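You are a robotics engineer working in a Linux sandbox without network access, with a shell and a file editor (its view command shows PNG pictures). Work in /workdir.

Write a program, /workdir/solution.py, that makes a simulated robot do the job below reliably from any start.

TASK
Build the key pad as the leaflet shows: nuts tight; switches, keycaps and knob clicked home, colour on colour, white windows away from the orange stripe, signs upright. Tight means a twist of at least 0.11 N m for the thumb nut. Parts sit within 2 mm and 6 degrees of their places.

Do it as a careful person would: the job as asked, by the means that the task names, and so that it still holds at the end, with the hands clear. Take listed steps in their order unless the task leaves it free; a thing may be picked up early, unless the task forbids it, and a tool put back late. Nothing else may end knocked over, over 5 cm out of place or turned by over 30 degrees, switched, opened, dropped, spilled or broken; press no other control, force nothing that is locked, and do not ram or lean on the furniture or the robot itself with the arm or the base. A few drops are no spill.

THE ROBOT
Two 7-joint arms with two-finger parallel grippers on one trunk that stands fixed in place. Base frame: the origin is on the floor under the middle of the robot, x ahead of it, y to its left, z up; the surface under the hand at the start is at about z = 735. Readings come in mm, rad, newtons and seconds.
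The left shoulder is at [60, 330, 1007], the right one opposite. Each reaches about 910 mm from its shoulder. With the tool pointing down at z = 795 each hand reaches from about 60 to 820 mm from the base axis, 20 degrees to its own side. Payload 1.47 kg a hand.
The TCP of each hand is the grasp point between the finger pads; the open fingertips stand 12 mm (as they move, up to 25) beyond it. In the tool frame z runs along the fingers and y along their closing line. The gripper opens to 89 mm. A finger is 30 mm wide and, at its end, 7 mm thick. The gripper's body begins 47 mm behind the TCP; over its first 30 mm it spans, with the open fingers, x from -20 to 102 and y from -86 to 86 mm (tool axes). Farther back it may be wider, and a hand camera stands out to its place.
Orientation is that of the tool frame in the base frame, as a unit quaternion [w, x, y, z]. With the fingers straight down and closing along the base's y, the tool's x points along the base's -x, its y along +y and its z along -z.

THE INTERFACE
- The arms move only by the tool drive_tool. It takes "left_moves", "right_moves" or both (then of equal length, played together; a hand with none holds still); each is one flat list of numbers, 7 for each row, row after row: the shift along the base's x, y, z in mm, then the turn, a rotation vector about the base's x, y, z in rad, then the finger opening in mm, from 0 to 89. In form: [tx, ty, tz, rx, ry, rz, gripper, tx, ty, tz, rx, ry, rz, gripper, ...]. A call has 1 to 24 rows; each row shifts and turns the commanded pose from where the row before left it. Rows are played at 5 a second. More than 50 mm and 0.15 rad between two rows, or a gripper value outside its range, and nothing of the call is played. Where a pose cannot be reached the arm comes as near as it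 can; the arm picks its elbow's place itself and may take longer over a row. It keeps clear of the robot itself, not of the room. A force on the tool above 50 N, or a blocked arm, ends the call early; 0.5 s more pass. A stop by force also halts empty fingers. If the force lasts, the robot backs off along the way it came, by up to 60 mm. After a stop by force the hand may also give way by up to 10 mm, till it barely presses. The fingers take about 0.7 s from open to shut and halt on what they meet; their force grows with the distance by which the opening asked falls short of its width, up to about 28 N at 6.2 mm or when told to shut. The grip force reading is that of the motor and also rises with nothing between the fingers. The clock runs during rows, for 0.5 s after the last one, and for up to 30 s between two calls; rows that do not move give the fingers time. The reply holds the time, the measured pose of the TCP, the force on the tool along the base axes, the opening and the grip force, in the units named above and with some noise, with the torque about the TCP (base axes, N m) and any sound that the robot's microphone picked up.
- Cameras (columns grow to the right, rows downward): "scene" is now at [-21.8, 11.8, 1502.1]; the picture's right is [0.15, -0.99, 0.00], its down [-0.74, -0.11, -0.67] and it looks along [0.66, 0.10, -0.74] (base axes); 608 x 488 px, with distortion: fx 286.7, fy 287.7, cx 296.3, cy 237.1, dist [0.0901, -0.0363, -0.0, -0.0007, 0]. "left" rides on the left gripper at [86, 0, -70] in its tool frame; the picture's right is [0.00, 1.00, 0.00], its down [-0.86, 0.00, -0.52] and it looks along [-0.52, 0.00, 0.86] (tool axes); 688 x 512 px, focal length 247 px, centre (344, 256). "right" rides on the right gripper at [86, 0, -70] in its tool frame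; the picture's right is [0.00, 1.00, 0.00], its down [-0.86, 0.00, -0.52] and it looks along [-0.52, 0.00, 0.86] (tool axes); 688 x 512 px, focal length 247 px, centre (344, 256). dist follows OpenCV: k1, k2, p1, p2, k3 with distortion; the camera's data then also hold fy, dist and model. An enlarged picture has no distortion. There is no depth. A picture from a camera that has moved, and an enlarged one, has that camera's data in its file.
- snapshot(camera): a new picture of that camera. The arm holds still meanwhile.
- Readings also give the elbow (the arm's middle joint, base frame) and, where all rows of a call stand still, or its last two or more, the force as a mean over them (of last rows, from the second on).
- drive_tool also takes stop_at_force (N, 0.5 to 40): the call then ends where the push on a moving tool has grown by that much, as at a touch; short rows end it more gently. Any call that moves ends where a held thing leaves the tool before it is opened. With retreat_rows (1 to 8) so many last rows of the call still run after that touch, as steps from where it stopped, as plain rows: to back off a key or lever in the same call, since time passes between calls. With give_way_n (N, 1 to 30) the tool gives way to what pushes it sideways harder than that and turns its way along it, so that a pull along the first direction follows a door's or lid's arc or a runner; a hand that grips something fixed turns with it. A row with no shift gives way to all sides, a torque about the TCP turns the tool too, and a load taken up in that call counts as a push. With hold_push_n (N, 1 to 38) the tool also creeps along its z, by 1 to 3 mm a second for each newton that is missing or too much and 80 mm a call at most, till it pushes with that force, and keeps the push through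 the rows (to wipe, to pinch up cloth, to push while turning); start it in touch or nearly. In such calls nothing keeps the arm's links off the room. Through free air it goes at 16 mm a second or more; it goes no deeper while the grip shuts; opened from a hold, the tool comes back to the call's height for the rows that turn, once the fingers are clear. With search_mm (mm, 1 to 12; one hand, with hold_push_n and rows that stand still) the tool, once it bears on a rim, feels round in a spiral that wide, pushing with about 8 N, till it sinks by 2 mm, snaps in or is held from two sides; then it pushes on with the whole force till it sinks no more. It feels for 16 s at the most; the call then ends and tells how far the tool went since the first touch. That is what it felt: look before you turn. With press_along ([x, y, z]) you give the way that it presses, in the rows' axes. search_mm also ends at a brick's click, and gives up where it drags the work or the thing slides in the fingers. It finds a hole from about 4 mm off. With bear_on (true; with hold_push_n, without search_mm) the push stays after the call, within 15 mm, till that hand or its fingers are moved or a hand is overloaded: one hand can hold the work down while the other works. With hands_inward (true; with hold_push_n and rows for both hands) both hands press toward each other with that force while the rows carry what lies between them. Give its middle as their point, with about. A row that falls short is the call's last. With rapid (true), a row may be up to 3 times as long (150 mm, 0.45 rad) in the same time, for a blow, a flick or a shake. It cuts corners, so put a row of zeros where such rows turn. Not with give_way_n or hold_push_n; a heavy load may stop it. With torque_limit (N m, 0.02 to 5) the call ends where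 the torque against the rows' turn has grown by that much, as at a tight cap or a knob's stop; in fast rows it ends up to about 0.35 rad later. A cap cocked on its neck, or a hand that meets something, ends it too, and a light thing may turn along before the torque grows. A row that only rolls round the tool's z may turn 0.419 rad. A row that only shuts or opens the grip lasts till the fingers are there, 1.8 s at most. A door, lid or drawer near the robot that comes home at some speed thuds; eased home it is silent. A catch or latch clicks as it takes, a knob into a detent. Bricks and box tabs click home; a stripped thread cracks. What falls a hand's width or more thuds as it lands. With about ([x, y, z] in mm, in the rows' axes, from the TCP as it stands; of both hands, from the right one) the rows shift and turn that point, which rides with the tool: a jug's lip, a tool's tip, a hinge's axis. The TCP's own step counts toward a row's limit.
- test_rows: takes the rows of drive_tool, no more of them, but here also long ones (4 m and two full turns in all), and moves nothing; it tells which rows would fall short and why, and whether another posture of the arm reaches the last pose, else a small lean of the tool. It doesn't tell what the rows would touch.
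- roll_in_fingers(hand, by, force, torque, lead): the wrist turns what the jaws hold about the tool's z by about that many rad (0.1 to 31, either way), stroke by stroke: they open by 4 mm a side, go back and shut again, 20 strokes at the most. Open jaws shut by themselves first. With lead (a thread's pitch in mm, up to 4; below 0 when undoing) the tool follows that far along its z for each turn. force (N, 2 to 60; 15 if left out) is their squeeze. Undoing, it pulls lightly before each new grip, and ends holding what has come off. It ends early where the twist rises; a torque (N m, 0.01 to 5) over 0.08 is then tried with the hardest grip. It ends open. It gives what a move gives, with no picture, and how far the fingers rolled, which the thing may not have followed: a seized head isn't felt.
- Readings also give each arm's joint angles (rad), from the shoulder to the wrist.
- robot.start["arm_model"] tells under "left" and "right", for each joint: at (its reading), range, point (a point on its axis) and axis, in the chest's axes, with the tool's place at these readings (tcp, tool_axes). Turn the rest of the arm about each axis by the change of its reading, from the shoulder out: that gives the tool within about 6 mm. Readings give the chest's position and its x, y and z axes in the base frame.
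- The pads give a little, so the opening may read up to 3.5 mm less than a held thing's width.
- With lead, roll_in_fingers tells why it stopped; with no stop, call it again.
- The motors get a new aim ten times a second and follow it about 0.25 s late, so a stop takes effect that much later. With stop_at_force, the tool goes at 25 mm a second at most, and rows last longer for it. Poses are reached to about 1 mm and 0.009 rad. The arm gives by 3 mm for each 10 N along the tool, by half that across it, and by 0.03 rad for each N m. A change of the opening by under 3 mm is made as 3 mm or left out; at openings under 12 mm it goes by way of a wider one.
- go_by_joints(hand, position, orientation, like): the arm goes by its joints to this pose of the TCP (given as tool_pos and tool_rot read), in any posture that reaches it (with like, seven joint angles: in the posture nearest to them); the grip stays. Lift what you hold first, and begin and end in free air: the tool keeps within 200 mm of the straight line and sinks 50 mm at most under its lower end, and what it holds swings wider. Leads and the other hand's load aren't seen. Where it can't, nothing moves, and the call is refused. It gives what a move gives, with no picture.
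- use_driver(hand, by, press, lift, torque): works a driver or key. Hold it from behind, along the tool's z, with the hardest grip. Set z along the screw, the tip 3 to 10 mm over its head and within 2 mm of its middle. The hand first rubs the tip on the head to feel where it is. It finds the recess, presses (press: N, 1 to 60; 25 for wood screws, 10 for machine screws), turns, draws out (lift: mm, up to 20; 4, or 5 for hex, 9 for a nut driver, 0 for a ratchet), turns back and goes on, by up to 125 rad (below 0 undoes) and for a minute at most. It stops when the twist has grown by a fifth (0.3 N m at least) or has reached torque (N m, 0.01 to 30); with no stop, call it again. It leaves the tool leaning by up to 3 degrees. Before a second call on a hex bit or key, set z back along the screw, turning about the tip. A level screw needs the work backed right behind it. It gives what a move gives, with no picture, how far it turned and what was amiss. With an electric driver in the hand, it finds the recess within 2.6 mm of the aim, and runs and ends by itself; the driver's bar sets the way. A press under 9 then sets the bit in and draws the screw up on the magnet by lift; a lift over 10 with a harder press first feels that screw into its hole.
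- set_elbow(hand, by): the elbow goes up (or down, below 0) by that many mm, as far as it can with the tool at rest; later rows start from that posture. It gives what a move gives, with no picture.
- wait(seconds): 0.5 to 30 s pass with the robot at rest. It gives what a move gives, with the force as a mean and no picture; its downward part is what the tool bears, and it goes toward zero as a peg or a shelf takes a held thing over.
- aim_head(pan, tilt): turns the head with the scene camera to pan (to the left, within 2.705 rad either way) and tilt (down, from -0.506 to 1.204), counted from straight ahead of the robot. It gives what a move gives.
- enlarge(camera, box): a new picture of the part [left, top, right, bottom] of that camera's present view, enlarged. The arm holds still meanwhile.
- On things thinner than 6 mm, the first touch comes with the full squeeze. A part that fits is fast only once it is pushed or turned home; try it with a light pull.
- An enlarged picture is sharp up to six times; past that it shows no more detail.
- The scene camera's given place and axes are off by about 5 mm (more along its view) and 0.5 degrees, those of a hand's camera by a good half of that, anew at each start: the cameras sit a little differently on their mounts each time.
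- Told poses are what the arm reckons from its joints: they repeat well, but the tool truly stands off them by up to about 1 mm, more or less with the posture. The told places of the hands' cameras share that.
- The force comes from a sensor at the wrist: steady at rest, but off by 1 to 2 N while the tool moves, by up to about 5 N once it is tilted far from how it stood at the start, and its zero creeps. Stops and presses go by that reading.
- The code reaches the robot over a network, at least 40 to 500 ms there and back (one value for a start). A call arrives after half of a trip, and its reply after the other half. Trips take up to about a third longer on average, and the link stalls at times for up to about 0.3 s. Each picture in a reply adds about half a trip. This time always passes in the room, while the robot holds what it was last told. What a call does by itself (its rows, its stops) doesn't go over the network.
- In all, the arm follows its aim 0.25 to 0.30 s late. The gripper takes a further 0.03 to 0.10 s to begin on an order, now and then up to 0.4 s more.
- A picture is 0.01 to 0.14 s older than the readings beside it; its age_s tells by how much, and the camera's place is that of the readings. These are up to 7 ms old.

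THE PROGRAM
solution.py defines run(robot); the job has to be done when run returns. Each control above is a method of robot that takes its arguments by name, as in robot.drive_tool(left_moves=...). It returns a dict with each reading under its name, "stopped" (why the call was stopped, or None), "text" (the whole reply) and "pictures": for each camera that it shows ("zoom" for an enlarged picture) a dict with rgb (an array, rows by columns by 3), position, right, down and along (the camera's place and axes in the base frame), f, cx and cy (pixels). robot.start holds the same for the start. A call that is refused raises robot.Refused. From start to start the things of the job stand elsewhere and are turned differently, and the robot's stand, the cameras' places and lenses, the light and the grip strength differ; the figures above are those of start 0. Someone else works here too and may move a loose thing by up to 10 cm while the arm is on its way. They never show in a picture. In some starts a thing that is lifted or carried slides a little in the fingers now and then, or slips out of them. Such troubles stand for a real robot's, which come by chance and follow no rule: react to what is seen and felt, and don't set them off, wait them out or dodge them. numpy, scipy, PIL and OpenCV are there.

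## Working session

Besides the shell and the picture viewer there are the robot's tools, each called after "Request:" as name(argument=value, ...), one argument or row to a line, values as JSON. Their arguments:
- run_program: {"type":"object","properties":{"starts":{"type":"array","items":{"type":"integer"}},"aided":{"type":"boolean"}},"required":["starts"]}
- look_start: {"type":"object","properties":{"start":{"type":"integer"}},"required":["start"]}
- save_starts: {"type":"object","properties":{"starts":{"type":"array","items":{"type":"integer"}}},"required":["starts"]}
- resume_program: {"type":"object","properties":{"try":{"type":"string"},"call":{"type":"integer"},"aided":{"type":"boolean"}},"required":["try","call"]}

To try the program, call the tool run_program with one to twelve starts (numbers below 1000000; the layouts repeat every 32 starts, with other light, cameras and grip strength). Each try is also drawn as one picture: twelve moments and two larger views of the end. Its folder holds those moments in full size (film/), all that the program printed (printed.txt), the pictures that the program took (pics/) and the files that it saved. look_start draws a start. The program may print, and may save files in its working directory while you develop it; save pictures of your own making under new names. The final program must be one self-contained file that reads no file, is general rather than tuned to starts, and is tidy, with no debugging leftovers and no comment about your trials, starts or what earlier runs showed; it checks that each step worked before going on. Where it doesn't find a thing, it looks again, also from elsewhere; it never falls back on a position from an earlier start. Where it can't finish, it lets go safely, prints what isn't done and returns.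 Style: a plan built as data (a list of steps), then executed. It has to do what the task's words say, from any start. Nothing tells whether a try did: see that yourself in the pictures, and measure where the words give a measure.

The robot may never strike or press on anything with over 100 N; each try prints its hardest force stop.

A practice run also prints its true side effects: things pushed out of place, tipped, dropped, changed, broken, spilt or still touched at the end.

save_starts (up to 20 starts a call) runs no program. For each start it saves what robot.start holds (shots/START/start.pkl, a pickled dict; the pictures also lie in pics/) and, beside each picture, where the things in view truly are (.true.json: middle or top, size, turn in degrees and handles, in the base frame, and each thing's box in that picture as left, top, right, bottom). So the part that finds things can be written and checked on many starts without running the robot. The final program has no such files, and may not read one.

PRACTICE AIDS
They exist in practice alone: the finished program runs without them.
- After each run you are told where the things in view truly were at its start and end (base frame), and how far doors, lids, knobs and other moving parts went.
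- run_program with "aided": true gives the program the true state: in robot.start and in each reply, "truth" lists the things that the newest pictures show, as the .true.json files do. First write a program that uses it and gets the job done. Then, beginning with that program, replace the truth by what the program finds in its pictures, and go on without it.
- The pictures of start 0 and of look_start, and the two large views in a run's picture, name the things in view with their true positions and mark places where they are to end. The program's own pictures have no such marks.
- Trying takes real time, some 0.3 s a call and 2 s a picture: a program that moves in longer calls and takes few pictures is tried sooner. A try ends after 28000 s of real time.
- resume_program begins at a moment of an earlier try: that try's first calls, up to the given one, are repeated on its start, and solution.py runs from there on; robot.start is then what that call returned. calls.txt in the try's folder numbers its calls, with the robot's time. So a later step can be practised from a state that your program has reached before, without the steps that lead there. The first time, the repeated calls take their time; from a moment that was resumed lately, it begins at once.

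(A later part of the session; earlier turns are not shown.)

```bash
cd /workdir; cat src/a_geom.py src/b_shape.py src/d_view.py src/e_things.py
```

```text
"""Builds the key pad: board, plate, two nuts, seven switches, seven keycaps and the knob.

Parts are found by fitting edge models to the hand cameras' pictures. The job is a list of steps;
each step brings one part to its place and checks it there. Lengths are in mm, poses are 4 x 4.
"""
from dataclasses import dataclass
from functools import cache, cached_property, partial
from itertools import dropwhile, islice, product

import cv2
import numpy as np
from scipy.spatial import cKDTree
from scipy.spatial.transform import Rotation

# ---------------------------------------------------------------- geometry

UP = np.array([0.0, 0.0, 1.0])
DOWN = np.diag([-1.0, 1.0, -1.0])
inverse = np.linalg.inv


def unit(v):
    v = np.asarray(v, float)
    return v / np.maximum(np.linalg.norm(v, axis=-1, keepdims=True), 1e-12)


def norm(v):
    return np.linalg.norm(v, axis=-1)


def dot(a, b):
    return np.sum(a * b, axis=-1)


def rot(vector):
    return Rotation.from_rotvec(vector).as_matrix()


def rotvec(matrix):
    return Rotation.from_matrix(matrix).as_rotvec()


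def turn(axis, degrees):
    return rot(unit(axis) * np.radians(degrees)[..., None])


def rot_z(degrees):
    return turn(UP, degrees)


def frame(position=(0, 0, 0), axes=np.eye(3)):
    """A pose, or a stack of poses."""
    position = np.asarray(position, float)
    pose = np.tile(np.eye(4), (*np.broadcast_shapes(position.shape[:-1], axes.shape[:-2]), 1, 1))
    pose[..., :3, 3], pose[..., :3, :3] = position, axes
    return pose


def apply(pose, points):
    """Where the pose, or each of a stack, takes one point or several."""
    points = np.asarray(points, float)
    if points.ndim == 1:
        return pose[..., :3, :3] @ points + pose[..., :3, 3]
    return points @ np.swapaxes(pose[..., :3, :3], -1, -2) + pose[..., None, :3, 3]


def shifted(pose, by):
    return frame(pose[..., :3, 3] + by, pose[..., :3, :3])


def angle(a, b):
    return np.degrees(np.arccos(np.clip(dot(unit(a), unit(b)), -1, 1)))


def heading(v):
    return np.degrees(np.arctan2(v[..., 1], v[..., 0]))


def level(degrees):
    return rot_z(degrees)[..., 0]


def wrap(degrees, period=360.0):
    return (degrees + period / 2) % period - period / 2


def swing(a, b):
    """The rotation vector of the shortest turn that takes direction a to direction b."""
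    return unit(np.cross(a, b)) * np.radians(angle(a, b))[..., None]


def tilt_of(pose):
    return angle(pose[..., :3, 2], UP)


def yaw_of(pose):
    return heading(rot(swing(pose[:3, 2], UP)) @ pose[:3, 0])


def turn_between(a, b):
    return np.degrees(norm(rotvec(a[..., :3, :3] @ b[:3, :3].T)))


def rectangle(x, y, width, depth):
    return np.array([[1, -1], [1, 1], [-1, 1], [-1, -1]]) * [width / 2, depth / 2] + [x, y]


def circle(x, y, diameter, sides=24):
    a = np.arange(sides) * 2 * np.pi / sides
    return np.c_[x + diameter / 2 * np.cos(a), y + diameter / 2 * np.sin(a)]


def raised(outline, z):
    return np.c_[outline, np.full(len(outline), float(z))]


# ---------------------------------------------------------------- shapes

def spiral(radii, heights):
    a = np.arange(len(radii)) * np.pi * (3 - np.sqrt(5))
    return np.c_[radii * np.cos(a), radii * np.sin(a), heights]


def sphere(count):
    z = 1 - (2 * np.arange(count) + 1) / count
    return spiral(np.sqrt(1 - z * z), z)


ASPECTS = sphere(800)
ASPECT_TREE = cKDTree(ASPECTS)
# Hue (degrees) and saturation of each paint, each with its spread, once the table has its usual colour.
TINTS = {"table": (33, 3.0, 0.48, 0.075), "brass": (35, 4.0, 0.69, 0.06), "red": (5, 6.5, 0.69, 0.13),
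         "orange": (21, 4.0, 0.66, 0.11), "yellow": (46, 4.0, 0.66, 0.11), "green": (106, 18, 0.46, 0.14),
         "blue": (-141, 15, 0.5, 0.2), "purple": (-62, 20, 0.42, 0.16), "pink": (-4, 11, 0.38, 0.08)}
PAINTS = ["any", "light", "dark", "grey", *TINTS]
LIGHT, DARK, WOOD = map(PAINTS.index, ("light", "dark", "table"))


def pierce(planes, starts, ways):
    """Where along the rays they enter and leave a convex solid."""
    room = planes[:, 3] - starts @ planes[:, :3].T
    rate = ways @ planes[:, :3].T
    rate = np.where(np.abs(rate) < 1e-9, 1e-9, rate)
    return np.where(rate < 0, room / rate, -np.inf).max(-1), np.where(rate > 0, room / rate, np.inf).min(-1)


class Shape:
    """A thing as painted convex solids, with points along the edges that a camera can see."""

    def __init__(self, spacing, paint="any"):
        self.spacing, self.paint = spacing, PAINTS.index(paint)
        self.samples = []   # point, tangent, the normals of both faces, smooth, weight
        self.solids = []    # corners, planes, paint, flat

    def edge(self, a, b, left, right, smooth, weight):
        count = max(1, round(norm(b - a) / self.spacing))
        for s in (np.arange(count) + 0.5) / count:
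            self.samples.append(np.r_[a + s * (b - a), unit(b - a), left, right, smooth, weight])

    def solid(self, rings, paint, weight=1.0, flat=False):
        """Adds the convex solid through outlines at rising heights, given as (outline, z)."""
        rings = [raised(outline, z) for outline, z in rings]
        sides = len(rings[0])
        walls = [unit(np.cross(np.roll(low, -1, 0) - low, high - low)) for low, high in zip(rings, rings[1:])]
        faces = [np.tile(-UP, (sides, 1))] + walls + [np.tile(UP, (sides, 1))]
        for k, i in product(range(len(rings)), range(sides if weight else 0)):
            corner, following = rings[k][i], rings[k][(i + 1) % sides]
            if not flat:
                self.edge(corner, following, faces[k][i], faces[k + 1][i], False, weight)
            elif k:
                self.edge(corner, following, UP, UP, False, weight)
            if k < len(walls) and not flat:
                self.edge(corner, rings[k + 1][i], walls[k][i], walls[k][i - 1], sides > 8, weight)
        planes = [np.c_[wall, np.sum(wall * ring, 1)] for wall, ring in zip(walls, rings)]
        planes += [[np.r_[-UP, -rings[0][0, 2]]], [np.r_[UP, rings[-1][0, 2]]]]
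        self.solids.append((np.vstack(rings), np.vstack(planes), PAINTS.index(paint), flat))
        return self

    def slab(self, outline, low, high, paint, weight=1.0):
        return self.solid([(outline, low), (outline, high)], paint, weight)

    def block(self, rings, paint, at=(0, 0), weight=1.0):
        return self.solid([(rectangle(*at, size, size), z) for size, z in rings], paint, weight)

    def barrel(self, rings, paint, at=(0, 0), sides=24, weight=1.0):
        return self.solid([(circle(*at, size, sides), z) for size, z in rings], paint, weight)

    def mark(self, outline, z, paint, weight=1.0):
        return self.solid([(outline, z - 0.02), (outline, z + 0.02)], paint, weight, flat=True)

    def add(self, other, pose, edges=True):
        axes = pose[:3, :3].T
        for s in other.samples if edges else ():
            self.samples.append(np.r_[apply(pose, s[:3]), (s[3:12].reshape(3, 3) @ axes).ravel(), s[12:]])
        for corners, planes, paint, flat in other.solids:
            normals = planes[:, :3] @ axes
            self.solids.append((apply(pose, corners), np.c_[normals, planes[:, 3] + normals @ pose[:3, 3]], paint, flat))
        return self

    def done(self):
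        s = np.array(self.samples).reshape(-1, 14)
        self.points, self.tangents, self.left, self.right = s[:, 0:3], s[:, 3:6], s[:, 6:9], s[:, 9:12]
        self.smooth, self.weights = s[:, 12] > 0, s[:, 13]
        self.corners = np.vstack([solid[0] for solid in self.solids])
        self.middle = (self.corners.min(0) + self.corners.max(0)) / 2
        self.radius = np.linalg.norm(self.corners - self.middle, axis=1).max()
        self.fine = self.radius < 30
        self.aspects = {}
        return self

    def cast(self, starts, way):
        """How far along parallel rays the first surface lies, and its paint."""
        depth, paints = np.full(len(starts), np.inf), np.zeros(len(starts), int)
        for _, planes, paint, _ in self.solids:
            enter, leave = pierce(planes, starts, way)
            hit = (enter < leave) & (enter <= depth + 1e-6)
            depth[hit], paints[hit] = enter[hit], paint
        return depth, paints

    def look(self, sight, count):
        """Even samples of the look from a direction, as rows: a point from the middle, its paint, 1 for a hit.

        Samples beside the shape carry its main paint.
        """
        disc = spiral(np.sqrt((np.arange(count) + 0.5) / count), np.zeros(count))
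        starts = 1.1 * self.radius * disc @ rot(swing(UP, sight)).T
        depth, paints = self.cast(starts + self.middle, -sight)
        hit = np.isfinite(depth)
        return np.c_[starts - np.outer(np.where(hit, depth, 0), sight), np.where(hit, paints, self.paint), hit]

    def aspect(self, index):
        """The look from one of the ASPECTS, and some of the edge points in it with their tangents."""
        if index not in self.aspects:
            seen = self.seen_edges(self.middle + 3000 * ASPECTS[index])
            share = np.cumsum(self.weights[seen])
            seen = seen[np.searchsorted(share, (np.arange(100) + 0.5) / 100 * share[-1])]
            self.aspects[index] = (self.look(ASPECTS[index], 260 if self.fine else 900).astype(np.float32),
                                   np.c_[self.points[seen] - self.middle, self.tangents[seen]].astype(np.float32))
        return self.aspects[index]

    @cached_property
    def face(self):
        """Points on the face that bears the last mark, and their shades at each quarter turn of the shape."""
        height = self.solids[-1][0][:, 2].max()
        points = raised(np.array(list(product(np.arange(-17, 18) * 0.3, repeat=2))), height)
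        casts = [self.cast(points @ rot_z(90.0 * k) + 20 * UP, -UP) for k in range(4)]
        on = np.abs(casts[0][0] - 20) < 0.1
        return points[on], np.array([1.0 * (paints == LIGHT) - (paints == DARK) for _, paints in casts])[:, on]

    def hides(self, points, eye):
        hidden = np.zeros(len(points), bool)
        for _, planes, _, flat in self.solids:
            if not flat:
                enter, leave = pierce(planes - [0, 0, 0, 0.06], points, eye - points)
                hidden |= np.maximum(enter, 0) < np.minimum(leave, 1)
        return hidden

    def seen_edges(self, eye):
        sight = unit(eye - self.points)
        a, b = np.sum(sight * self.left, 1), np.sum(sight * self.right, 1)
        facing = np.where(self.smooth, (a > 0) != (b > 0), np.maximum(a, b) > 0.02)
        index = np.flatnonzero(facing & (np.abs(np.sum(sight * self.tangents, 1)) < 0.94))
        return index[~self.hides(self.points[index], eye)]


# ---------------------------------------------------------------- pictures

def chroma(rgb):
    """Hue (degrees), saturation and brightness."""
    red, green, blue = np.moveaxis(rgb, -1, 0)
    bright = rgb.max(-1)
    a, b = (red - (green + blue) / 2) / (bright + 12), 0.866 * (green - blue) / (bright + 12)
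    return np.degrees(np.arctan2(b, a)), np.hypot(a, b), bright


def colour_balance(views):
    """The gains that give the wooden table in these views its usual colour."""
    rgb = np.vstack([view.rgb[view.clear > 0][::7] for view in views]).astype(np.float32)
    hue, saturation, bright = chroma(rgb)
    wood = np.median(rgb[(np.abs(hue - 33) < 12) & (np.abs(saturation - 0.52) < 0.17) & (bright > 60)], axis=0)
    return (np.array([1.4, 1.0, 0.52]) * wood[1] / wood).astype(np.float32)


class View:
    """A picture with the camera's true place, and with a mask of where nothing stands in the way."""

    def __init__(self, rgb, pose, f, centre, balance=1.0, covers=()):
        self.rgb, self.pose, self.eye, self.balance = rgb, pose, pose[:3, 3], balance
        self.f, self.centre, self.size = f, np.asarray(centre, float), np.array(rgb.shape[1::-1])
        self.clear = np.zeros(rgb.shape[:2], np.uint8)
        self.clear[2:-2, 2:-2] = 1
        for corners in covers:
            self.cover(corners)

    def cover(self, corners):
        outline = np.clip(self.project(corners), -2e4, 2e4).astype(np.int32)
        cv2.fillConvexPoly(self.clear, cv2.convexHull(outline), 0)

    def recast(self, axes, corner, pitch, size, covers=()):
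        """The picture on a grid in a plane: the first two axes, from a corner point, at a pitch in mm."""
        local = (corner - self.eye) @ axes
        f, centre = local[2] / pitch, -local[:2] / pitch
        lenses = [np.array([[k, 0, c[0]], [0, k, c[1]], [0, 0, 1]]) for k, c in ((self.f, self.centre), (f, centre))]
        warp, size = lenses[1] @ axes.T @ self.pose[:3, :3] @ inverse(lenses[0]), tuple(int(n) for n in size)
        shrink = pitch * self.scale(corner + axes[:, :2] @ size * pitch / 2)
        rgb = cv2.GaussianBlur(self.rgb, (0, 0), 0.4 * min(shrink, 20)) if shrink > 1.3 else self.rgb
        view = View(cv2.warpPerspective(rgb, warp, size, borderMode=cv2.BORDER_REPLICATE),
                    frame(self.eye, axes), f, centre, self.balance, covers)
        view.clear &= cv2.warpPerspective(self.clear, warp, size, flags=cv2.INTER_NEAREST)
        return view

    def around(self, point, radius, pitch, covers=()):
        axes = rot(swing(self.pose[:3, 2], point - self.eye)) @ self.pose[:3, :3]
        return self.recast(axes, point - axes @ [radius, radius, 0], pitch, [2 * radius / pitch] * 2, covers)

    @cached_property
    def tone(self):
        return cv2.GaussianBlur(np.sqrt(self.rgb.astype(np.float32) + 4) * 16, (0, 0), 0.9)

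    @cached_property
    def paints(self):
        """How strongly each pixel speaks for each of the PAINTS rather than for the background, from -1 to 1."""
        hue, saturation, bright = chroma(cv2.GaussianBlur(self.rgb.astype(np.float32), (0, 0), 0.5) * self.balance)
        blur = 1 + np.square(25 / (bright + 1))
        fits = [np.exp(-0.5 * (np.square(wrap(hue - h) / dh) + np.square((saturation - s) / ds)) / blur)
                for h, dh, s, ds in TINTS.values()]
        off_grey = np.square(saturation) + 0.03 - 0.34 * saturation * np.cos(np.radians(hue - 42))
        fits = np.array([np.exp(-0.5 * off_grey / 0.11 ** 2 / blur)] + fits, np.float32)
        share = fits / (fits.sum(0) + 0.03)
        light = np.clip((bright - 55) / 40, 0, 1)
        layers = np.array([0 * light + 0.15, share[0] * light, np.maximum(share[0], bright < 35) * (1 - light), *share])
        usual = np.maximum((layers * self.clear).sum((1, 2), keepdims=True) / (self.clear.sum() + 1), 0.15)
        usual[WOOD + 1:] = 0.15
        return (np.log(0.85 * layers / usual + 0.15) / 1.9 * self.clear).astype(np.float32)

    @cached_property
    def edges(self):
        """The edge at each pixel as a complex number: its clearness, turned by twice its direction."""
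        slope = cv2.Sobel(self.tone, -1, 0, 1) - 1j * cv2.Sobel(self.tone, -1, 1, 0)
        field = (slope ** 2).sum(2) / ((np.abs(slope) ** 2).sum(2) + 30 ** 2) * cv2.erode(self.clear, np.ones((3, 3)))
        return cv2.GaussianBlur(field.real, (0, 0), 0.8) + 1j * cv2.GaussianBlur(field.imag, (0, 0), 0.8)

    def project(self, points):
        local = (points - self.eye) @ self.pose[:3, :3]
        return local[..., :2] / np.maximum(local[..., 2:], 1.0) * self.f + self.centre

    def scale(self, point):
        """Pixels to the mm at a point."""
        return self.f / max((point - self.eye) @ self.pose[:3, 2], 1.0)

    def cells(self, points):
        cell = np.clip(np.rint(self.project(points)), 0, self.size - 1).astype(int)
        return cell[..., 1], cell[..., 0]

    def sees(self, points):
        return self.clear[self.cells(points)] > 0

    def edges_fit(self, poses, points, tangents):
        """How well the picture's edges run along the tangents at these points, for each of a stack of poses."""
        ways = unit(self.project(apply(poses, points + tangents)) - self.project(apply(poses, points)))
        return (self.edges[self.cells(apply(poses, points))] * (ways @ [1, -1j]) ** 2).real.mean(1)

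    def shown(self, shape, pose, screens):
        """Which of the shape's edge points are in view."""
        index = shape.seen_edges(apply(inverse(pose), self.eye))
        index = index[self.sees(apply(pose, shape.points[index]))]
        for screen in screens:
            index = index[~screen.hides(apply(pose, shape.points[index]), self.eye)]
        return index

    def trace(self, shape, pose, reach, slip, screens):
        """The picture's edges within reach (mm) of the shape's: points, pixels, normals, strengths."""
        index = self.shown(shape, pose, screens)
        points = apply(pose, shape.points[index])
        if len(index) < 4:
            return index[:0], np.zeros((0, 2)), np.zeros((0, 2)), np.zeros(0)
        scale, pixels = self.scale(points.mean(0)), self.project(points)
        along = unit(self.project(points + 0.01 * shape.tangents[index] @ pose[:3, :3].T) - pixels)
        normals, pixels = along[:, ::-1] * [1, -1], pixels + slip * scale
        span = max(2, round(reach * scale))
        steps = np.arange(-span - 2, span + 3)
        grid = (pixels[:, None, None] + normals[:, None, None] * steps[:, None, None]
                + along[:, None, None] * np.array([[-1.5], [0], [1.5]])).reshape(len(index), -1, 2).astype(np.float32)
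        tones = cv2.remap(self.tone, grid, None, cv2.INTER_LINEAR, borderMode=cv2.BORDER_REPLICATE)
        tones = tones.reshape(len(index), len(steps), 3, 3)
        rise = norm((tones[:, 2:] - tones[:, :-2]).mean(2))
        before, here, after = rise[:, :-2], rise[:, 1:-1], rise[:, 2:]
        peaks = (here >= before) & (here > after) & (here > 4)
        best = np.where(peaks, np.sqrt(here) * np.exp(-(steps[2:-2] / span) ** 2), 0).argmax(1)
        pick = np.arange(len(index)), best
        bend = np.minimum(before[pick] - 2 * here[pick] + after[pick], -1e-6)
        offset = steps[best + 2] + np.clip(0.5 * (before[pick] - after[pick]) / bend, -1, 1)
        return index, pixels + normals * offset[:, None], normals, np.minimum(here[pick] / 15, 1) * peaks[pick]


# ---------------------------------------------------------------- fitting

def nudged(pose, step, pivot):
    """The pose shifted by step[:3] and turned by step[3:] about one of its own points."""
    axes = rot(step[..., 3:]) @ pose[..., :3, :3]
    return frame(apply(pose, pivot) + step[..., :3] - axes @ pivot, axes)


def refine(shape, pose, views, reaches, leeway, axes=np.eye(3), slip=0.4, screens=()):
    """Fits a pose to the edges in the views. Gives the pose and the share of its edges that were found.

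    leeway tells how far it may stray along (mm) and about (degrees) the given axes. Each view may slip
    a little on its own, as the arm's readings do, and the shape may swell by about a tenth of a mm.
    screens are things that may hide it.
    """
    count = len(views)
    spreads = np.r_[leeway[:3], np.radians(leeway[3:]), max(0.08 / shape.radius, 0.002), [slip if count > 1 else 1e-3] * 2 * count]
    prior = np.diag(1 / spreads)
    prior[:6, :6] = prior[:6, :6] @ np.kron(np.eye(2), axes.T)
    state, start, found, total = np.zeros(len(prior)), pose, 0.0, 0.0
    for reach in reaches:
        traces = [view.trace(shape, pose, reach, state[7 + 2 * k:9 + 2 * k], screens) for k, view in enumerate(views)]
        for _ in range(3):
            lhs = prior.T @ prior
            rhs, found, total = -lhs @ state, 0.0, 0.0
            for k, (view, (index, pixels, normals, strengths)) in enumerate(zip(views, traces)):
                if len(index) == 0:
                    continue
                points = apply(pose, shape.points[index])
                scale, now, arms = view.scale(points.mean(0)), view.project(points), points - apply(pose, shape.middle)
                pull = np.c_[normals, -dot(normals, now - view.centre) / view.f] @ view.pose[:3, :3].T
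                pull *= (view.f / scale / ((points - view.eye) @ view.pose[:3, 2]))[:, None]
                rows = np.zeros((len(index), len(state)))
                rows[:, :7] = np.c_[pull, np.cross(arms, pull), dot(arms, pull)]
                rows[:, 7 + 2 * k:9 + 2 * k] = normals
                miss = dot(pixels - now, normals) / scale - rows[:, 6:] @ state[6:]
                noise = np.hypot(0.15, 0.6 / scale)
                trust = shape.weights[index] * strengths
                weights = trust / (1 + (miss / max(reach / 3, noise)) ** 2) ** 2 / (2 * noise) ** 2
                lhs, rhs = lhs + rows.T @ (rows * weights[:, None]), rhs + rows.T @ (weights * miss)
                found += trust @ np.exp(-0.5 * (miss / (1.5 * noise)) ** 2)
                total += shape.weights[index].sum()
            state += np.linalg.solve(lhs, rhs)
            pose = nudged(start, state[:6], shape.middle)
    return pose, found / max(total, 12.0)


# ---------------------------------------------------------------- the things of the job

TABLE = 735.0
WORK_AREA = np.array([[290.0, -480.0], [1010.0, 760.0]])
LOOSE, TILTING, STANDING = (3, 3, 3, 20, 20, 20), (5, 5, 4, 8, 8, 4), (5, 5, 1, 0.3, 0.3, 4)


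@dataclass(frozen=True)
class Hold:
    """A piece of a part that the pads can close on."""
    centre: tuple
    size: tuple
    across: int             # the part's axis along which they close
    bite: tuple             # how far the pads reach past the centre: at least, as wished, at most
    slide: float = 0.0      # how far the centre may move along the part's x
    cost: float = 0.0


@dataclass(frozen=True)
class Seat:
    """How a part goes into its place. Heights count from where it ends up."""
    floor: float            # of what the fingers must stay above
    entry: float            # at which it first meets its guide
    caught: float           # below which the guide has it
    drop: float             # from which it may be let go
    lean: float             # degrees that the hand may lean there
    firm: float = 99.0      # that the fingertips have to reach down to, for a grip that bears a bump


@dataclass(frozen=True)
class Kind:
    level: float            # height above the table at which it is searched for
    rest: float             # height of its origin, as a rule
    leeway: tuple           # how loosely a first guess holds: mm along and degrees about x, y, z
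    symmetry: int = 1       # how often its outline repeats in a turn; 0 if it is round
    colour: float = 1.0     # how much its paint counts beside its edges
    good: float = 0.55      # the least score of a fit that is believed
    holds: tuple = ()
    seat: Seat = None


LEAFLET = Kind(3, 0, (20, 20, 1, 0.5, 0.5, 3))
TRAY = Kind(13, 0, STANDING)
BASE = Kind(18, 0, STANDING, holds=(Hold((0, 0, 8), (31, 72, 12), 1, (1, 5, 6.5), 10),), seat=Seat(0, 3, 12, 1, 25))
BOARD = Kind(17, 16, TILTING, seat=Seat(-5.5, 17, 11, 5, 35),
             holds=(Hold((0, 0, 0.8), (31, 56, 1.6), 1, (1.8, 4, 5.5), 50),
                    Hold((*SHAFT, 15), (6, 6, 8), 0, (3, 6, 7), cost=25)))
PLATE = Kind(21, 16, TILTING, seat=Seat(0, 15.5, 9.5, 6, 35),
             holds=(Hold((0, 0, 2.5), (31, 56, 4.9), 1, (0.2, 3, 4), 60),))
NUT = Kind(13, 3, LOOSE, 0, 0.4, 0.5, seat=Seat(-4, 8, 6.7, 0.5, 15, 8.5),
           holds=(Hold((0, 0, 8), (18.8, 18.8, 4), 1, (-2, 4, 5.5)), Hold((0, 0, 6), (8, 8, 12), 2, (0, 4, 5), cost=15)))
SWITCH = Kind(13, 10, LOOSE, 4, 1.0, 0.7, seat=Seat(0, 8, 5.5, 4, 20),
              holds=(Hold((0, 0, 0), (15.65, 15.65, 4), 1, (-4.5, 2, 4)), Hold((0, 0, 1.3), (5, 5, 18), 2, (1, 4, 5), cost=20)))
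KEYCAP = Kind(13, 3, LOOSE, 4, 1.0, 0.9, seat=Seat(-5.4, 5, 3.1, 1, 12, 6.5),
              holds=(Hold((0, 0, 5), (17.6, 17.6, 4), 1, (-5.2, 3, 4)), Hold((0, 0, 6), (12, 12, 12.2), 2, (0, 4, 5), cost=15)))
KNOB = Kind(20, 3, LOOSE, 0, 0.15, 0.5, seat=Seat(-2.5, 13, 9, 3, 20),
            holds=(Hold((0, 0, 10), (21.6, 21.6, 4), 1, (-2, 5, 7)), Hold((0, 0, 9), (12, 12, 17.4), 2, (0, 4, 5), cost=15)))
IN_FOAM = Seat(-4.5, 3.5, 2.2, 2, 62)
ON_TABLE = Seat(0, 3, 9, 5, 62)


@dataclass(eq=False)
class Thing:
    name: str
    kind: Kind
    shape: Shape
    place: np.ndarray = None    # on the base
    pose: np.ndarray = None     # where it was last seen
    turn_known: bool = True

    @property
    def middle(self):
        return apply(self.pose, self.shape.middle)

    def placed(self):
        return Shape(1).add(self.shape, self.pose, edges=False)


def all_things():
    things = [Thing("leaflet", LEAFLET, leaflet_shape()),
              Thing("switch tray", TRAY, tray_shape([(-30, 47.5, 8, 114), (60, 47.5, 8, 114)], True)),
              Thing("keycap tray", TRAY, tray_shape([(-45, 72, 8, 64), (45, 72, 8, 64)], False)),
              Thing("base", BASE, base_shape()),
              Thing("board", BOARD, board_shape(), frame((0, 0, BOARD_SEAT))),
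              Thing("plate", PLATE, plate_shape(), frame((0, 0, PLATE_SEAT)))]
    things += [Thing(f"{side} nut", NUT, nut_shape(), frame((*stud, PLATE_TOP)))
               for side, stud in zip(("left", "right"), STUDS)]
    things += [Thing(f"{colour} keycap", KEYCAP, cap_shape(colour), frame((*at, CAP_SEAT))) for colour, at in KEYS.items()]
    things += [Thing(f"{colour} switch", SWITCH, switch_shape(colour), frame((*at, PLATE_TOP))) for colour, at in KEYS.items()]
    things.append(Thing("knob", KNOB, knob_shape(), frame((*SHAFT, KNOB_SEAT))))
    return {thing.name: thing for thing in things}
```

```bash
cd /workdir; cat src/g_arm.py src/h_plan.py
```

```text
# ---------------------------------------------------------------- the arms

REST_JOINTS = [-0.25, -0.7, 0.0, 2.6, 0.0, 1.2, -0.8]


class Setback(Exception):
    """A step did not go as planned and has to be taken up again."""


def attitude(yaw, lean=(0, 0, 0)):
    """The axes of a tool that points down at a yaw and is then leaned by a rotation vector."""
    return rot(lean) @ rot_z(yaw) @ DOWN


def lean_of(tool):
    return swing(-UP, tool[..., :3, 2])


class Arm:
    def __init__(self, robot, name):
        self.robot, self.name, self.side = robot, name, 1 if name == "left" else -1
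        self.shoulder = np.add(robot.start["chest position"], [60, 330 * self.side, 0])
        self.rest = frame((330, 400 * self.side, 980), attitude(150 * self.side))
        self.mount, self.balance = CAMERA, None
        self.load, self.grip = None, None   # what it holds, and that thing's pose in the tool's frame
        self.read(robot.start)
        self.opening = min(OPEN, self.width)

    def read(self, reply):
        w, x, y, z = reply[f"{self.name}_tool_rot"]
        self.pose = frame(reply[f"{self.name}_tool_pos"], Rotation.from_quat([x, y, z, w]).as_matrix())
        self.width = reply[f"{self.name}_gripper_width"]
        self.joints = np.array(reply[f"{self.name}_joint angles"])
        return reply

    def roll(self, tool):
        """How far, in degrees, the wrist is rolled from the middle of its range in this pose."""
        upright = rot(-lean_of(tool)) @ tool[..., :3, :3]
        return wrap(heading(upright[..., 0]) - heading(tool[..., :3, 3] - self.shoulder))

    def strain(self, tool):
        """Above 1 where a pose lies at the end of the arm's reach or of the wrist's roll."""
        way = tool[..., :3, 3] - 247 * tool[..., :3, 2] - self.shoulder
        stretch = np.hypot(dot(way, tool[..., :3, 2]), norm(np.cross(way, tool[..., :3, 2])) - 76)
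        return np.maximum((np.abs(stretch - 420) - 80) / 140, (np.abs(self.roll(tool)) - 100) / 55)

    def track(self, goals, shift=45.0, sweep=8.0):
        """The poses on the way through the goals, with the wrist rolling the way round that it can."""
        poses, roll = [self.pose], self.roll(self.pose)
        roll += 360 * np.round((self.side * np.degrees(self.joints[6]) - roll) / 360)
        for goal in goals:
            ends = np.array([poses[-1], goal])
            rolls = np.array([roll, self.roll(goal)])
            if turn_between(*ends) < 20:
                rolls[1] = roll + wrap(rolls[1] - roll)
            yaws, leans = heading(ends[:, :3, 3] - self.shoulder) + rolls + 180, lean_of(ends)
            count = max(norm(goal[:3, 3] - ends[0, :3, 3]) / shift,
                        (np.ptp(yaws) + np.degrees(norm(leans[1] - leans[0]))) / sweep, 1)
            mix = np.linspace([1, 0], [0, 1], int(np.ceil(count)) + 1)[1:]
            poses += list(frame(mix @ ends[:, :3, 3], attitude(mix @ yaws, mix @ leans)))
            roll = rolls[1]
        return np.array(poses)

    def rows(self, poses, opening):
        turns = rotvec(poses[1:, :3, :3] @ np.swapaxes(poses[:-1, :3, :3], 1, 2))
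        return np.c_[np.diff(poses[:, :3, 3], axis=0), turns, np.full(len(turns), opening)]

    def reaches(self, goals):
        """Whether the robot says that it can go through these poses."""
        rows = self.rows(self.track(goals, 2000, 50), self.opening)
        try:
            return "every row is in reach" in self.robot.test_rows(**{f"{self.name}_moves": rows.ravel().tolist()})
        except self.robot.Refused:
            return False

    def play(self, rows, **options):
        for k in range(0, len(rows), 24):
            moves = {f"{self.name}_moves": np.ravel(rows[k:k + 24]).tolist()}
            reply = self.read(self.robot.drive_tool(**moves, **options))
            if reply["stopped"]:
                break
        return reply

    def move(self, *goals, opening=None, shift=45.0, sweep=8.0, **options):
        """Goes through the poses, and comes to rest at the last."""
        self.opening = self.opening if opening is None else float(np.clip(opening, 0, OPEN))
        poses = self.track(goals, shift, sweep)
        return self.play(self.rows(np.concatenate([poses, poses[-1:]]), self.opening), **options)

    def go(self, *goals, **options):
        """The same, where nothing is meant to stop the hand."""
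        reply = self.move(*goals, **options)
        if reply["stopped"]:
            raise Setback(f"the {self.name} hand was stopped: {reply['stopped']}")
        if norm(self.pose[:3, 3] - goals[-1][:3, 3]) > 6 or turn_between(self.pose, goals[-1]) > 4:
            raise Setback(f"the {self.name} hand fell short")

    def jaws(self, opening):
        self.opening = float(np.clip(opening, 0, OPEN))
        return self.play([[0.0] * 6 + [self.opening]])

    def resting(self):
        return norm(self.pose[:3, 3] - self.rest[:3, 3]) < 10

    def wound_up(self):
        """Whether the upper arm has crept round, move by move, so far that it costs the arm some of its reach."""
        return abs(self.joints[2]) > 1.2

    def unwind(self):
        position, orientation = self.rest[:3, 3].tolist(), np.roll(Rotation.from_matrix(self.rest[:3, :3]).as_quat(), 1).tolist()
        self.read(self.robot.go_by_joints(hand=self.name, position=position, orientation=orientation, like=REST_JOINTS))

    def holding(self):
        return self.width > self.opening + 1.5

    def enlarge(self, corner, zoom):
        size = np.array([688, 512]) / zoom
        corner = np.clip(corner, 0, [688, 512] - size)
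        return self.robot.enlarge(camera=self.name, box=np.r_[corner, corner + size].tolist())["pictures"]["zoom"]

    def view(self, picture):
        told = frame(picture["position"], np.array([picture[axis] for axis in ("right", "down", "along")], float).T)
        tool = frame(told[:3, 3], rot(rotvec(told[:3, :3]))) @ inverse(CAMERA)
        return View(picture["rgb"], tool @ self.mount, picture["f"], (picture["cx"] - 0.5, picture["cy"] - 0.5),
                    self.balance, [apply(tool, corners) for corners in hand_covers(self.width)])

    def look(self, point, span):
        """A view of about span mm around a point."""
        x, y, z = apply(inverse(self.pose @ CAMERA), point)
        zoom = float(np.clip(512 * z / (LENS * span), 1.05, 6))
        view = self.view(self.enlarge(np.array([x, y]) / z * LENS + np.array([344, 256]) * (1 - 1 / zoom), zoom))
        self.pose = view.pose @ inverse(self.mount)
        return view

    def overlook(self):
        """All that the camera sees past the hand, as one picture of four enlarged ones."""
        tiles = [[self.enlarge((left, top), 32 / 14) for left in (43, 344)] for top in (0, 224)]
        return dict(tiles[0][0], rgb=np.vstack([np.hstack([tile["rgb"] for tile in row]) for row in tiles]))

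    def calibrate(self, pictures):
        """Finds from the open fingers how the camera sits on its mount, and from the table its colour cast."""
        views = [View(p["rgb"], CAMERA, p["f"], (p["cx"] - 0.5, p["cy"] - 0.5)) for p in pictures]
        fingers, support = max((refine(finger_outline(), frame((0, y, 0)), views, (8, 6, 4, 2.5, 1.5, 1, 0.6, 0.5),
                                       (3, 3, 3, 0.15, 0.15, 0.15), slip=1e-3) for y in (-3, 0, 3)), key=lambda fit: fit[1])
        if support > 0.5:
            self.mount = inverse(fingers) @ CAMERA
        self.balance = colour_balance([self.view(picture) for picture in pictures])


# ---------------------------------------------------------------- room for the hand

class Relief:
    """The height of the things above each spot of the table."""
    CORNER, PITCH, SIZE = np.array([200.0, -650.0]), 0.5, np.array([1900, 3000])

    def __init__(self, things):
        heights = np.full(self.SIZE, TABLE, np.float32)
        solids = [solid for thing in things if thing.pose is not None for solid in thing.placed().solids if not solid[3]]
        for corners, planes, _, _ in solids:
            (x0, x1), (y0, y1) = self.cells(np.array([corners.min(0), corners.max(0)]))
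            spots = np.moveaxis(np.mgrid[x0:x1 + 1, y0:y1 + 1], 0, -1) * self.PITCH + self.CORNER
            enter, leave = pierce(planes, np.pad(spots, [(0, 0), (0, 0), (0, 1)]), UP)
            patch = heights[x0:x1 + 1, y0:y1 + 1]
            patch[:] = np.maximum(patch, np.where(enter < leave, leave, 0))
        self.grown = {0: heights}

    def cells(self, points):
        cell = np.clip(np.rint((points[..., :2] - self.CORNER) / self.PITCH), 0, self.SIZE - 1).astype(int)
        return cell[..., 0], cell[..., 1]

    def above(self, points, margin):
        """How high the points are above everything within a margin around them."""
        if margin not in self.grown:
            size = 2 * round(margin / self.PITCH) + 1
            self.grown[margin] = cv2.dilate(self.grown[0], cv2.getStructuringElement(cv2.MORPH_ELLIPSE, (size, size)))
        return points[..., 2] - self.grown[margin][self.cells(points)]

    def room(self, tool, width, margin):
        """How far the hand could sink from this pose, or these, with a margin around its fingers."""
        fingers, rest = hand_points(round(width))
        return min(self.above(apply(tool, fingers), margin).min(), self.above(apply(tool, rest), 6).min() - 4)

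    def rested(self, thing):
        """The thing's pose, moved onto the table or a tray's floor if it seems to be a little above or below it."""
        lowest = apply(thing.pose, thing.shape.corners)[:, 2].min()
        gap = self.above(np.r_[thing.middle[:2], lowest], 0)
        return shifted(thing.pose, -gap * UP * (gap < 2.5 and lowest - gap < TABLE + TRAY_FLOOR + 1))

    def open_spots(self):
        """Spots on the near part of the table, each with how far it is from anything."""
        free = cv2.distanceTransform((self.grown[0][::4, ::4] <= TABLE).astype(np.uint8), cv2.DIST_L2, 5) * 4 * self.PITCH
        spots = raised(np.array(list(product(range(400, 561, 20), range(-330, 481, 30)))), TABLE)
        return spots, free[tuple(cell // 4 for cell in self.cells(spots))]


def skin(box, pitch):
    lines = [np.linspace(low, high, int(np.ceil((high - low) / pitch)) + 1) for low, high in box.T]
    points = np.array(list(product(*lines)))
    points = points[np.any((points == box[0]) | (points == box[1]), axis=1)]
    return np.vstack([points, points * [1, -1, 1]])


@cache
def hand_points(width):
    """Points on the fingers' ends, and sparser ones on the rest of the hand."""
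    boxes = hand_boxes(width)
    return np.vstack([skin(boxes[0], 2.6), skin(boxes[1], 4)]), np.vstack([skin(box, 12) for box in boxes[2:]])


def hand_corners(width):
    boxes = hand_boxes(width)
    boxes[2:] += [[-5], [5]]
    return np.vstack([skin(box, 999) for box in boxes])


def routes(arm, relief, goal, opening):
    """Lists of poses that bring the hand and its load to a goal clear of everything, the shortest first."""
    def at(pose, height, x=np.inf):
        return frame(np.clip(pose[:3, 3], [0, -np.inf, height], [x, np.inf, np.inf]), pose[:3, :3])

    def clearance(poses):
        load = relief.above(apply(poses @ arm.grip, arm.load.shape.points), 6).min() if arm.load else np.inf
        return min(load, *(relief.room(poses, width, 6) for width in {opening, arm.opening}))

    ends = np.array([arm.pose, goal])
    least, most = min(clearance(ends) - 1, 12), max(arm.strain(ends).max() + 0.02, 1)
    ways = [[goal]] + [[at(arm.pose, height), at(goal, height), goal] for height in (830, 870, 930)]
    ways += [[at(arm.pose, 850), at(arm.pose, height, 450), at(goal, height, 450), at(goal, 850), goal] for height in (900, 1000)]
    for way in ways:
        poses = arm.track(way, 12, 4)
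        if arm.strain(poses).max() <= most and clearance(poses) >= least:
            yield way


# ---------------------------------------------------------------- choosing where to put a thing

LEANS = np.arange(-30, 61, 5.0)
YAWS = np.arange(0, 360, 15.0)
# A switch cannot stand on its peg: from the tilt at which it is let go, the tilt at which it is likely to end.
SWITCH_SETTLES = {0: 80, 25: 50, 33: 35, 40: 38, 44: 80, 51: 70, 53: 55, 56: 75, 110: 110, 140: 115, 150: 170, 180: 180}


@dataclass
class Goal:
    """A place for a thing, or a stack of places to choose from: on the host that takes it, or on the table."""
    place: np.ndarray
    seat: Seat
    host: Thing = None
    worth: float = 0.0
    rise: float = 0.0       # how high above it the thing is let go

    @property
    def pose(self):
        return self.host.pose @ self.place if self.host else self.place


def leaned(yaw, lean):
    """The axes of a tool that is leaned about its closing line, camera up."""
    return rot_z(yaw) @ DOWN @ turn((0, 1, 0), lean)


def headroom(grips, width, seat):
    """For parts held with these grips: how high the fingers keep each above a seat, and how the hand leans there.

    A part that is held far from its middle, or only just, cannot be aimed well enough, and gets no height that would do.
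    """
    tools = inverse(grips)
    lowest = (tools[:, 2, :3] @ hand_corners(width).T).min(1) + tools[:, 2, 3]
    central = norm(apply(tools, [0, 0, tip(width)])[:, :2]) < 48
    return np.where(central & (lowest < seat.firm), np.maximum(seat.floor + 0.7 - lowest, 0), 99), angle(tools[:, :3, 2], -UP)


def laying(thing, grips, width):
    """For each grip and each of the LEANS: what laying the thing on the table like that is worth, and its drop."""
    ups = leaned(0.0, LEANS)[:, 2]
    local = ups @ grips[:, :3, :3]
    corners = np.vstack([thing.shape.corners[np.argmin(thing.shape.corners @ way)] for way in ASPECTS[::20]])
    lowest = np.min([local @ corner for corner in np.unique(corners, axis=0)], axis=0) + grips[:, :3, 3] @ ups.T
    drop = np.maximum(lowest - (ups @ hand_corners(width).T).min(1) + 0.8, 0)
    tilt = np.degrees(np.arccos(np.clip(local[..., 2], -1, 1)))
    tilt = np.interp(tilt, *zip(*SWITCH_SETTLES.items())) if thing.kind is SWITCH else tilt
    return np.where(drop <= ON_TABLE.drop, 40 - 0.4 * tilt - 1.5 * drop - 0.05 * np.abs(LEANS), -99), drop


def seatings(arm, relief, grip, width, offer, slack=0):
    """Those places of an offer where the hand has room with this grip, the easiest first."""
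    (rise,), (lean,) = headroom(grip[None], width, offer.seat)
    if rise <= offer.seat.drop + slack and lean <= offer.seat.lean + 5 * slack:
        tools = shifted(offer.pose @ inverse(grip), rise * UP)
        strain = arm.strain(tools)
        for k in np.argsort(np.maximum(strain, 0.5) + np.abs(arm.roll(tools) - arm.roll(arm.pose)) / 500)[:30]:
            if strain[k] < 1 + 0.05 * slack and all(relief.room(tools[k], w, 0 if slack else 1) > 0.3 - 2 * slack
                                                    for w in (width, width + 5)):
                yield Goal(offer.place[k], offer.seat, offer.host, rise=rise)


def layings(arm, relief, width, wish):
    """Places on the open table for the thing in the hand, from which it is easy to take up again."""
    def places(lean, drop, spot):
        poses = frame(axes=leaned(YAWS, lean)) @ arm.grip
        shift = spot - apply(poses, shape.middle)
        shift[:, 2] = TABLE + drop - apply(poses[0], shape.corners)[:, 2].min()
        poses = shifted(poses, shift)
        tools = poses @ inverse(arm.grip)
        again = frame(spot, leaned(heading(poses[:, :3, 2]), min(tilt_of(poses[0]), 50)))
        strain = np.maximum(arm.strain(tools), arm.strain(again) if tilt_of(poses[0]) > 15 else 0)
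        easiest = np.argsort(np.maximum(strain, 0.4) + np.abs(arm.roll(tools) - arm.roll(arm.pose)) / 500)[:6:2]
        return [poses[j] for j in easiest if arm.strain(tools[j]) < 1 and relief.room(shifted(tools[j], 5 * UP), width + 6, 6) > 0]

    shape = arm.load.shape
    (worths,), (drops,) = laying(arm.load, arm.grip[None], width)
    spots, free = relief.open_spots()
    spots = spots[np.argsort(norm(spots[:, :2] - wish) + 20 * np.maximum(shape.radius + 50 - free, 0))[:24:3]]
    for k in np.argsort(drops / 100 - worths)[:8]:
        yield from islice((Goal(pose, ON_TABLE) for spot in spots for pose in places(LEANS[k], drops[k], spot)), 6)


# ---------------------------------------------------------------- choosing a grasp

def grasps(thing, hold, count):
    """Random ways to close on a hold: the tool's poses, the widths between the pads, and what speaks against each."""
    def either(values, chance):
        return values * (RANDOM.uniform(size=count) < chance)

    steps = {0: 72, 1: 2, 4: 4}[thing.kind.symmetry]
    piece = thing.pose[:3, :3] @ rot_z(RANDOM.integers(steps, size=count) * 360 / steps)
    slide = RANDOM.uniform(-1, 1, count) * hold.slide
    centres = apply(thing.pose, np.outer(slide, [1, 0, 0]) + hold.centre)
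    normal = piece[:, :, hold.across] * RANDOM.choice([-1, 1], (count, 1))
    yaw = heading(normal) - 90 + either(RANDOM.normal(0, 28 if thing.shape.fine else 10, count), 0.3)
    cant = (90 - angle(normal, UP)) * (1 - either(RANDOM.uniform(size=count), 0.5)) + either(RANDOM.normal(0, 9, count), 0.25)
    lean = either(RANDOM.choice(LEANS, count), 0.75)
    axes = rot_z(yaw) @ turn((1, 0, 0), cant) @ leaned(0.0, lean)
    askew = angle(axes[:, :, 1], normal)
    widths = np.abs((axes[:, None, :, 1] @ piece)[:, 0]) @ hold.size
    if thing.kind.symmetry == 0:
        widths = np.minimum(widths, max(hold.size) + 2)
    least, wished, most = hold.bite
    uneven = np.abs((normal[:, None] @ axes)[:, 0]) * hold.size[hold.across] / 2
    depth = RANDOM.uniform(least, most, count) + uneven[:, 2]
    aside = either(RANDOM.uniform(-13, 13, count), 0.85)
    local = np.c_[aside, np.zeros(count), tip(hold.size[hold.across]) - depth]
    bite = np.minimum(depth - uneven[:, 2], FINGER_HALF - 1 - np.abs(aside))
    cost = (hold.cost + 3 * np.maximum(wished - bite, 0) + 0.7 * askew + 0.15 * np.abs(aside) + 0.1 * np.abs(slide)
            + 0.06 * np.abs(lean) + 0.4 * np.maximum(lean - 45, 0) + 0.2 * np.abs(cant))
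    keep = (bite >= least) & (np.abs(cant) < 35) & (askew < 52) & (widths < OPEN - 5)
    return frame(centres - (axes @ local[..., None])[..., 0], axes)[keep], widths[keep], cost[keep]


def way_in(tool):
    """The direction nearest to straight up in which the open fingers slide off what stands between them."""
    return unit(UP - tool[2, 1] * tool[:3, 1])


def gripped(thing, hold, tool):
    """The thing's pose in the tool's frame once the pads have squared and centred it."""
    grip = inverse(tool) @ thing.pose
    across = grip[1, :3] * (UP if hold.across == 2 else 1 - UP)
    if thing.kind.symmetry:
        across *= np.abs(across) == np.abs(across).max()
    squaring = swing(grip[:3, :3] @ across, np.array([0, 1, 0]))
    return nudged(grip, np.r_[0, -apply(grip, hold.centre)[1], 0, squaring], hold.centre)


@dataclass
class Grasp:
    tool: np.ndarray
    hold: Hold
    opening: float
    worth: float

    @property
    def width(self):
        return self.hold.size[self.hold.across]


def ranked_grasps(thing, arm, relief, offers):
    """Grasps for which the hand has room, best first: those that serve an offer, or else lay the thing out better."""
    options = []
    for hold in thing.kind.holds:
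        tools, widths, cost = grasps(thing, hold, 15000 if hold.cost else 60000)
        width, strain = hold.size[hold.across], arm.strain(tools)
        tight = RANDOM.uniform(size=len(tools)) < 0.5
        openings = np.minimum(widths + np.where(tight, 5.5, 10 if thing.shape.fine else 14), OPEN)
        tips = np.array(list(product(np.linspace(-1, 1, 5) * FINGER_HALF, (-1, 1), (0, 1))))
        tips = np.stack(np.broadcast_arrays(tips[:, 0], tips[:, 1] * (openings[:, None] / 2 + 7 * tips[:, 2]),
                                            tip(openings)[:, None]), axis=-1)
        keep = (strain < 1) & (relief.above(apply(tools, tips), 1).min(1) > 0.7)
        tools, widths, openings, tight = tools[keep], widths[keep], openings[keep], tight[keep]
        cost = cost[keep] + 20 * np.maximum(strain[keep] - 0.6, 0) + 8 * tight + 0.01 * np.abs(arm.roll(tools) - arm.roll(arm.pose))
        grips = inverse(tools) @ thing.pose
        goals = [(laying(thing, grips, width)[0].max(1), None)]
        for offer in offers:
            rise, lean = headroom(grips, width, offer.seat)
            worths = offer.worth - 2.5 * rise - 8 * lean / offer.seat.lean
            goals.append((np.where((rise <= offer.seat.drop) & (lean <= offer.seat.lean), worths, -99), offer))
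        for worths, offer in goals:
            options += [(Grasp(tools[k], hold, openings[k], worths[k] - cost[k]), 1 if tight[k] else 2, offer)
                        for k in np.argsort(cost - worths)[:8000] if worths[k] > -99]
    for grasp, margin, offer in sorted(options, key=lambda option: -option[0].worth):
        tool, grip = grasp.tool, inverse(grasp.tool) @ thing.pose
        if (all(relief.room(tool, width, margin) > 0.7 for width in (grasp.opening, grasp.width))
                and relief.room(shifted(tool, np.outer([8, 20, 35], way_in(tool))), grasp.opening, margin) > 0.7
                and (offer is None or any(seatings(arm, relief, grip, grasp.width, offer)))):
            yield grasp


def pushes(thing, arm, relief):
    """Ways to push a part toward open ground with the shut fingers, the surest first: where they start, and the stroke."""
    corners, ways, own = apply(thing.pose, thing.shape.corners), level(YAWS), Relief([thing])
    paths = raised(corners[:, :2], corners[:, 2].min() + 3) + np.multiply.outer([6, 12, 20], ways)[:, :, None]
    free = sum((relief.above(paths, margin) > 0).mean((0, 2)) for margin in (0, 6, 12))
    options = []
    for k, lean in zip(RANDOM.integers(len(ways), size=12000), RANDOM.choice(LEANS, 12000)):
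        spot = RANDOM.choice(corners) - 8 * ways[k] + RANDOM.uniform(-6, 6, 3)
        tool = frame(spot, leaned(RANDOM.uniform(0, 360), lean)) @ frame((FINGER_HALF * np.sign(lean), 0, -tip(0)))
        path = shifted(tool, np.outer(np.arange(0, 21, 4), ways[k]))
        if own.room(tool, 0, 1) > 1 and (bite := -own.room(path[2], 0, 0)) > 1.5 and relief.room(path, 0, 1) > 1:
            if arm.strain(path).max() < 0.95:
                options.append((free[k] + min(bite, 8) / 12 - abs(lean) / 200, tool, 20 * ways[k]))
    return [option[1:] for option in sorted(options, key=lambda option: -option[0])]


# ---------------------------------------------------------------- choosing a place to look from

def viewpoints(arm, relief, point, distance, before):
    """Poses from which the camera sees a point, best first; before holds the ways from which it was seen already."""
    sights = ASPECTS[ASPECTS[:, 2] > 0.78]
    sights = sights[relief.above(point + sights[:, None] * np.arange(22, distance, 4)[:, None], 1).min(1) > 0]
    outward = np.cross(unit((point - arm.shoulder) * [1, 1, 0]), UP)
    yaws = heading(arm.pose[:3, 1]) - 90 + np.arange(0, 360, 30)
    axes = np.concatenate([attitude(yaws, outward * np.radians(lean)) for lean in (0, 22)])
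    sights, axes = np.repeat(sights, len(axes), axis=0), np.tile(axes, (len(sights), 1, 1))
    tools = frame(point + distance * sights - axes @ CAMERA[:3, 3], axes)
    x, y, z = apply(inverse(tools @ CAMERA), point).T
    worth = (RANDOM.normal(0, 0.1, len(tools)) - turn_between(tools, arm.pose) / 90 - norm(tools[:, :3, 3] - arm.pose[:3, 3]) / 500
             - np.abs(angle(sights, UP) - 26) / 20 - np.hypot(x, y + 0.25 * z) / np.abs(z) - np.maximum(arm.strain(tools), 0.6))
    for sight in before:
        worth += np.minimum(angle(sights, sight), 50) / 10
    keep = (np.abs(x) < 0.85 * z) & (y > -0.65 * z) & (y < 0) & (arm.strain(tools) < 0.95)
    return (tool for tool in tools[keep][np.argsort(-worth[keep])] if relief.room(tool, arm.opening, 6) > 15)
```

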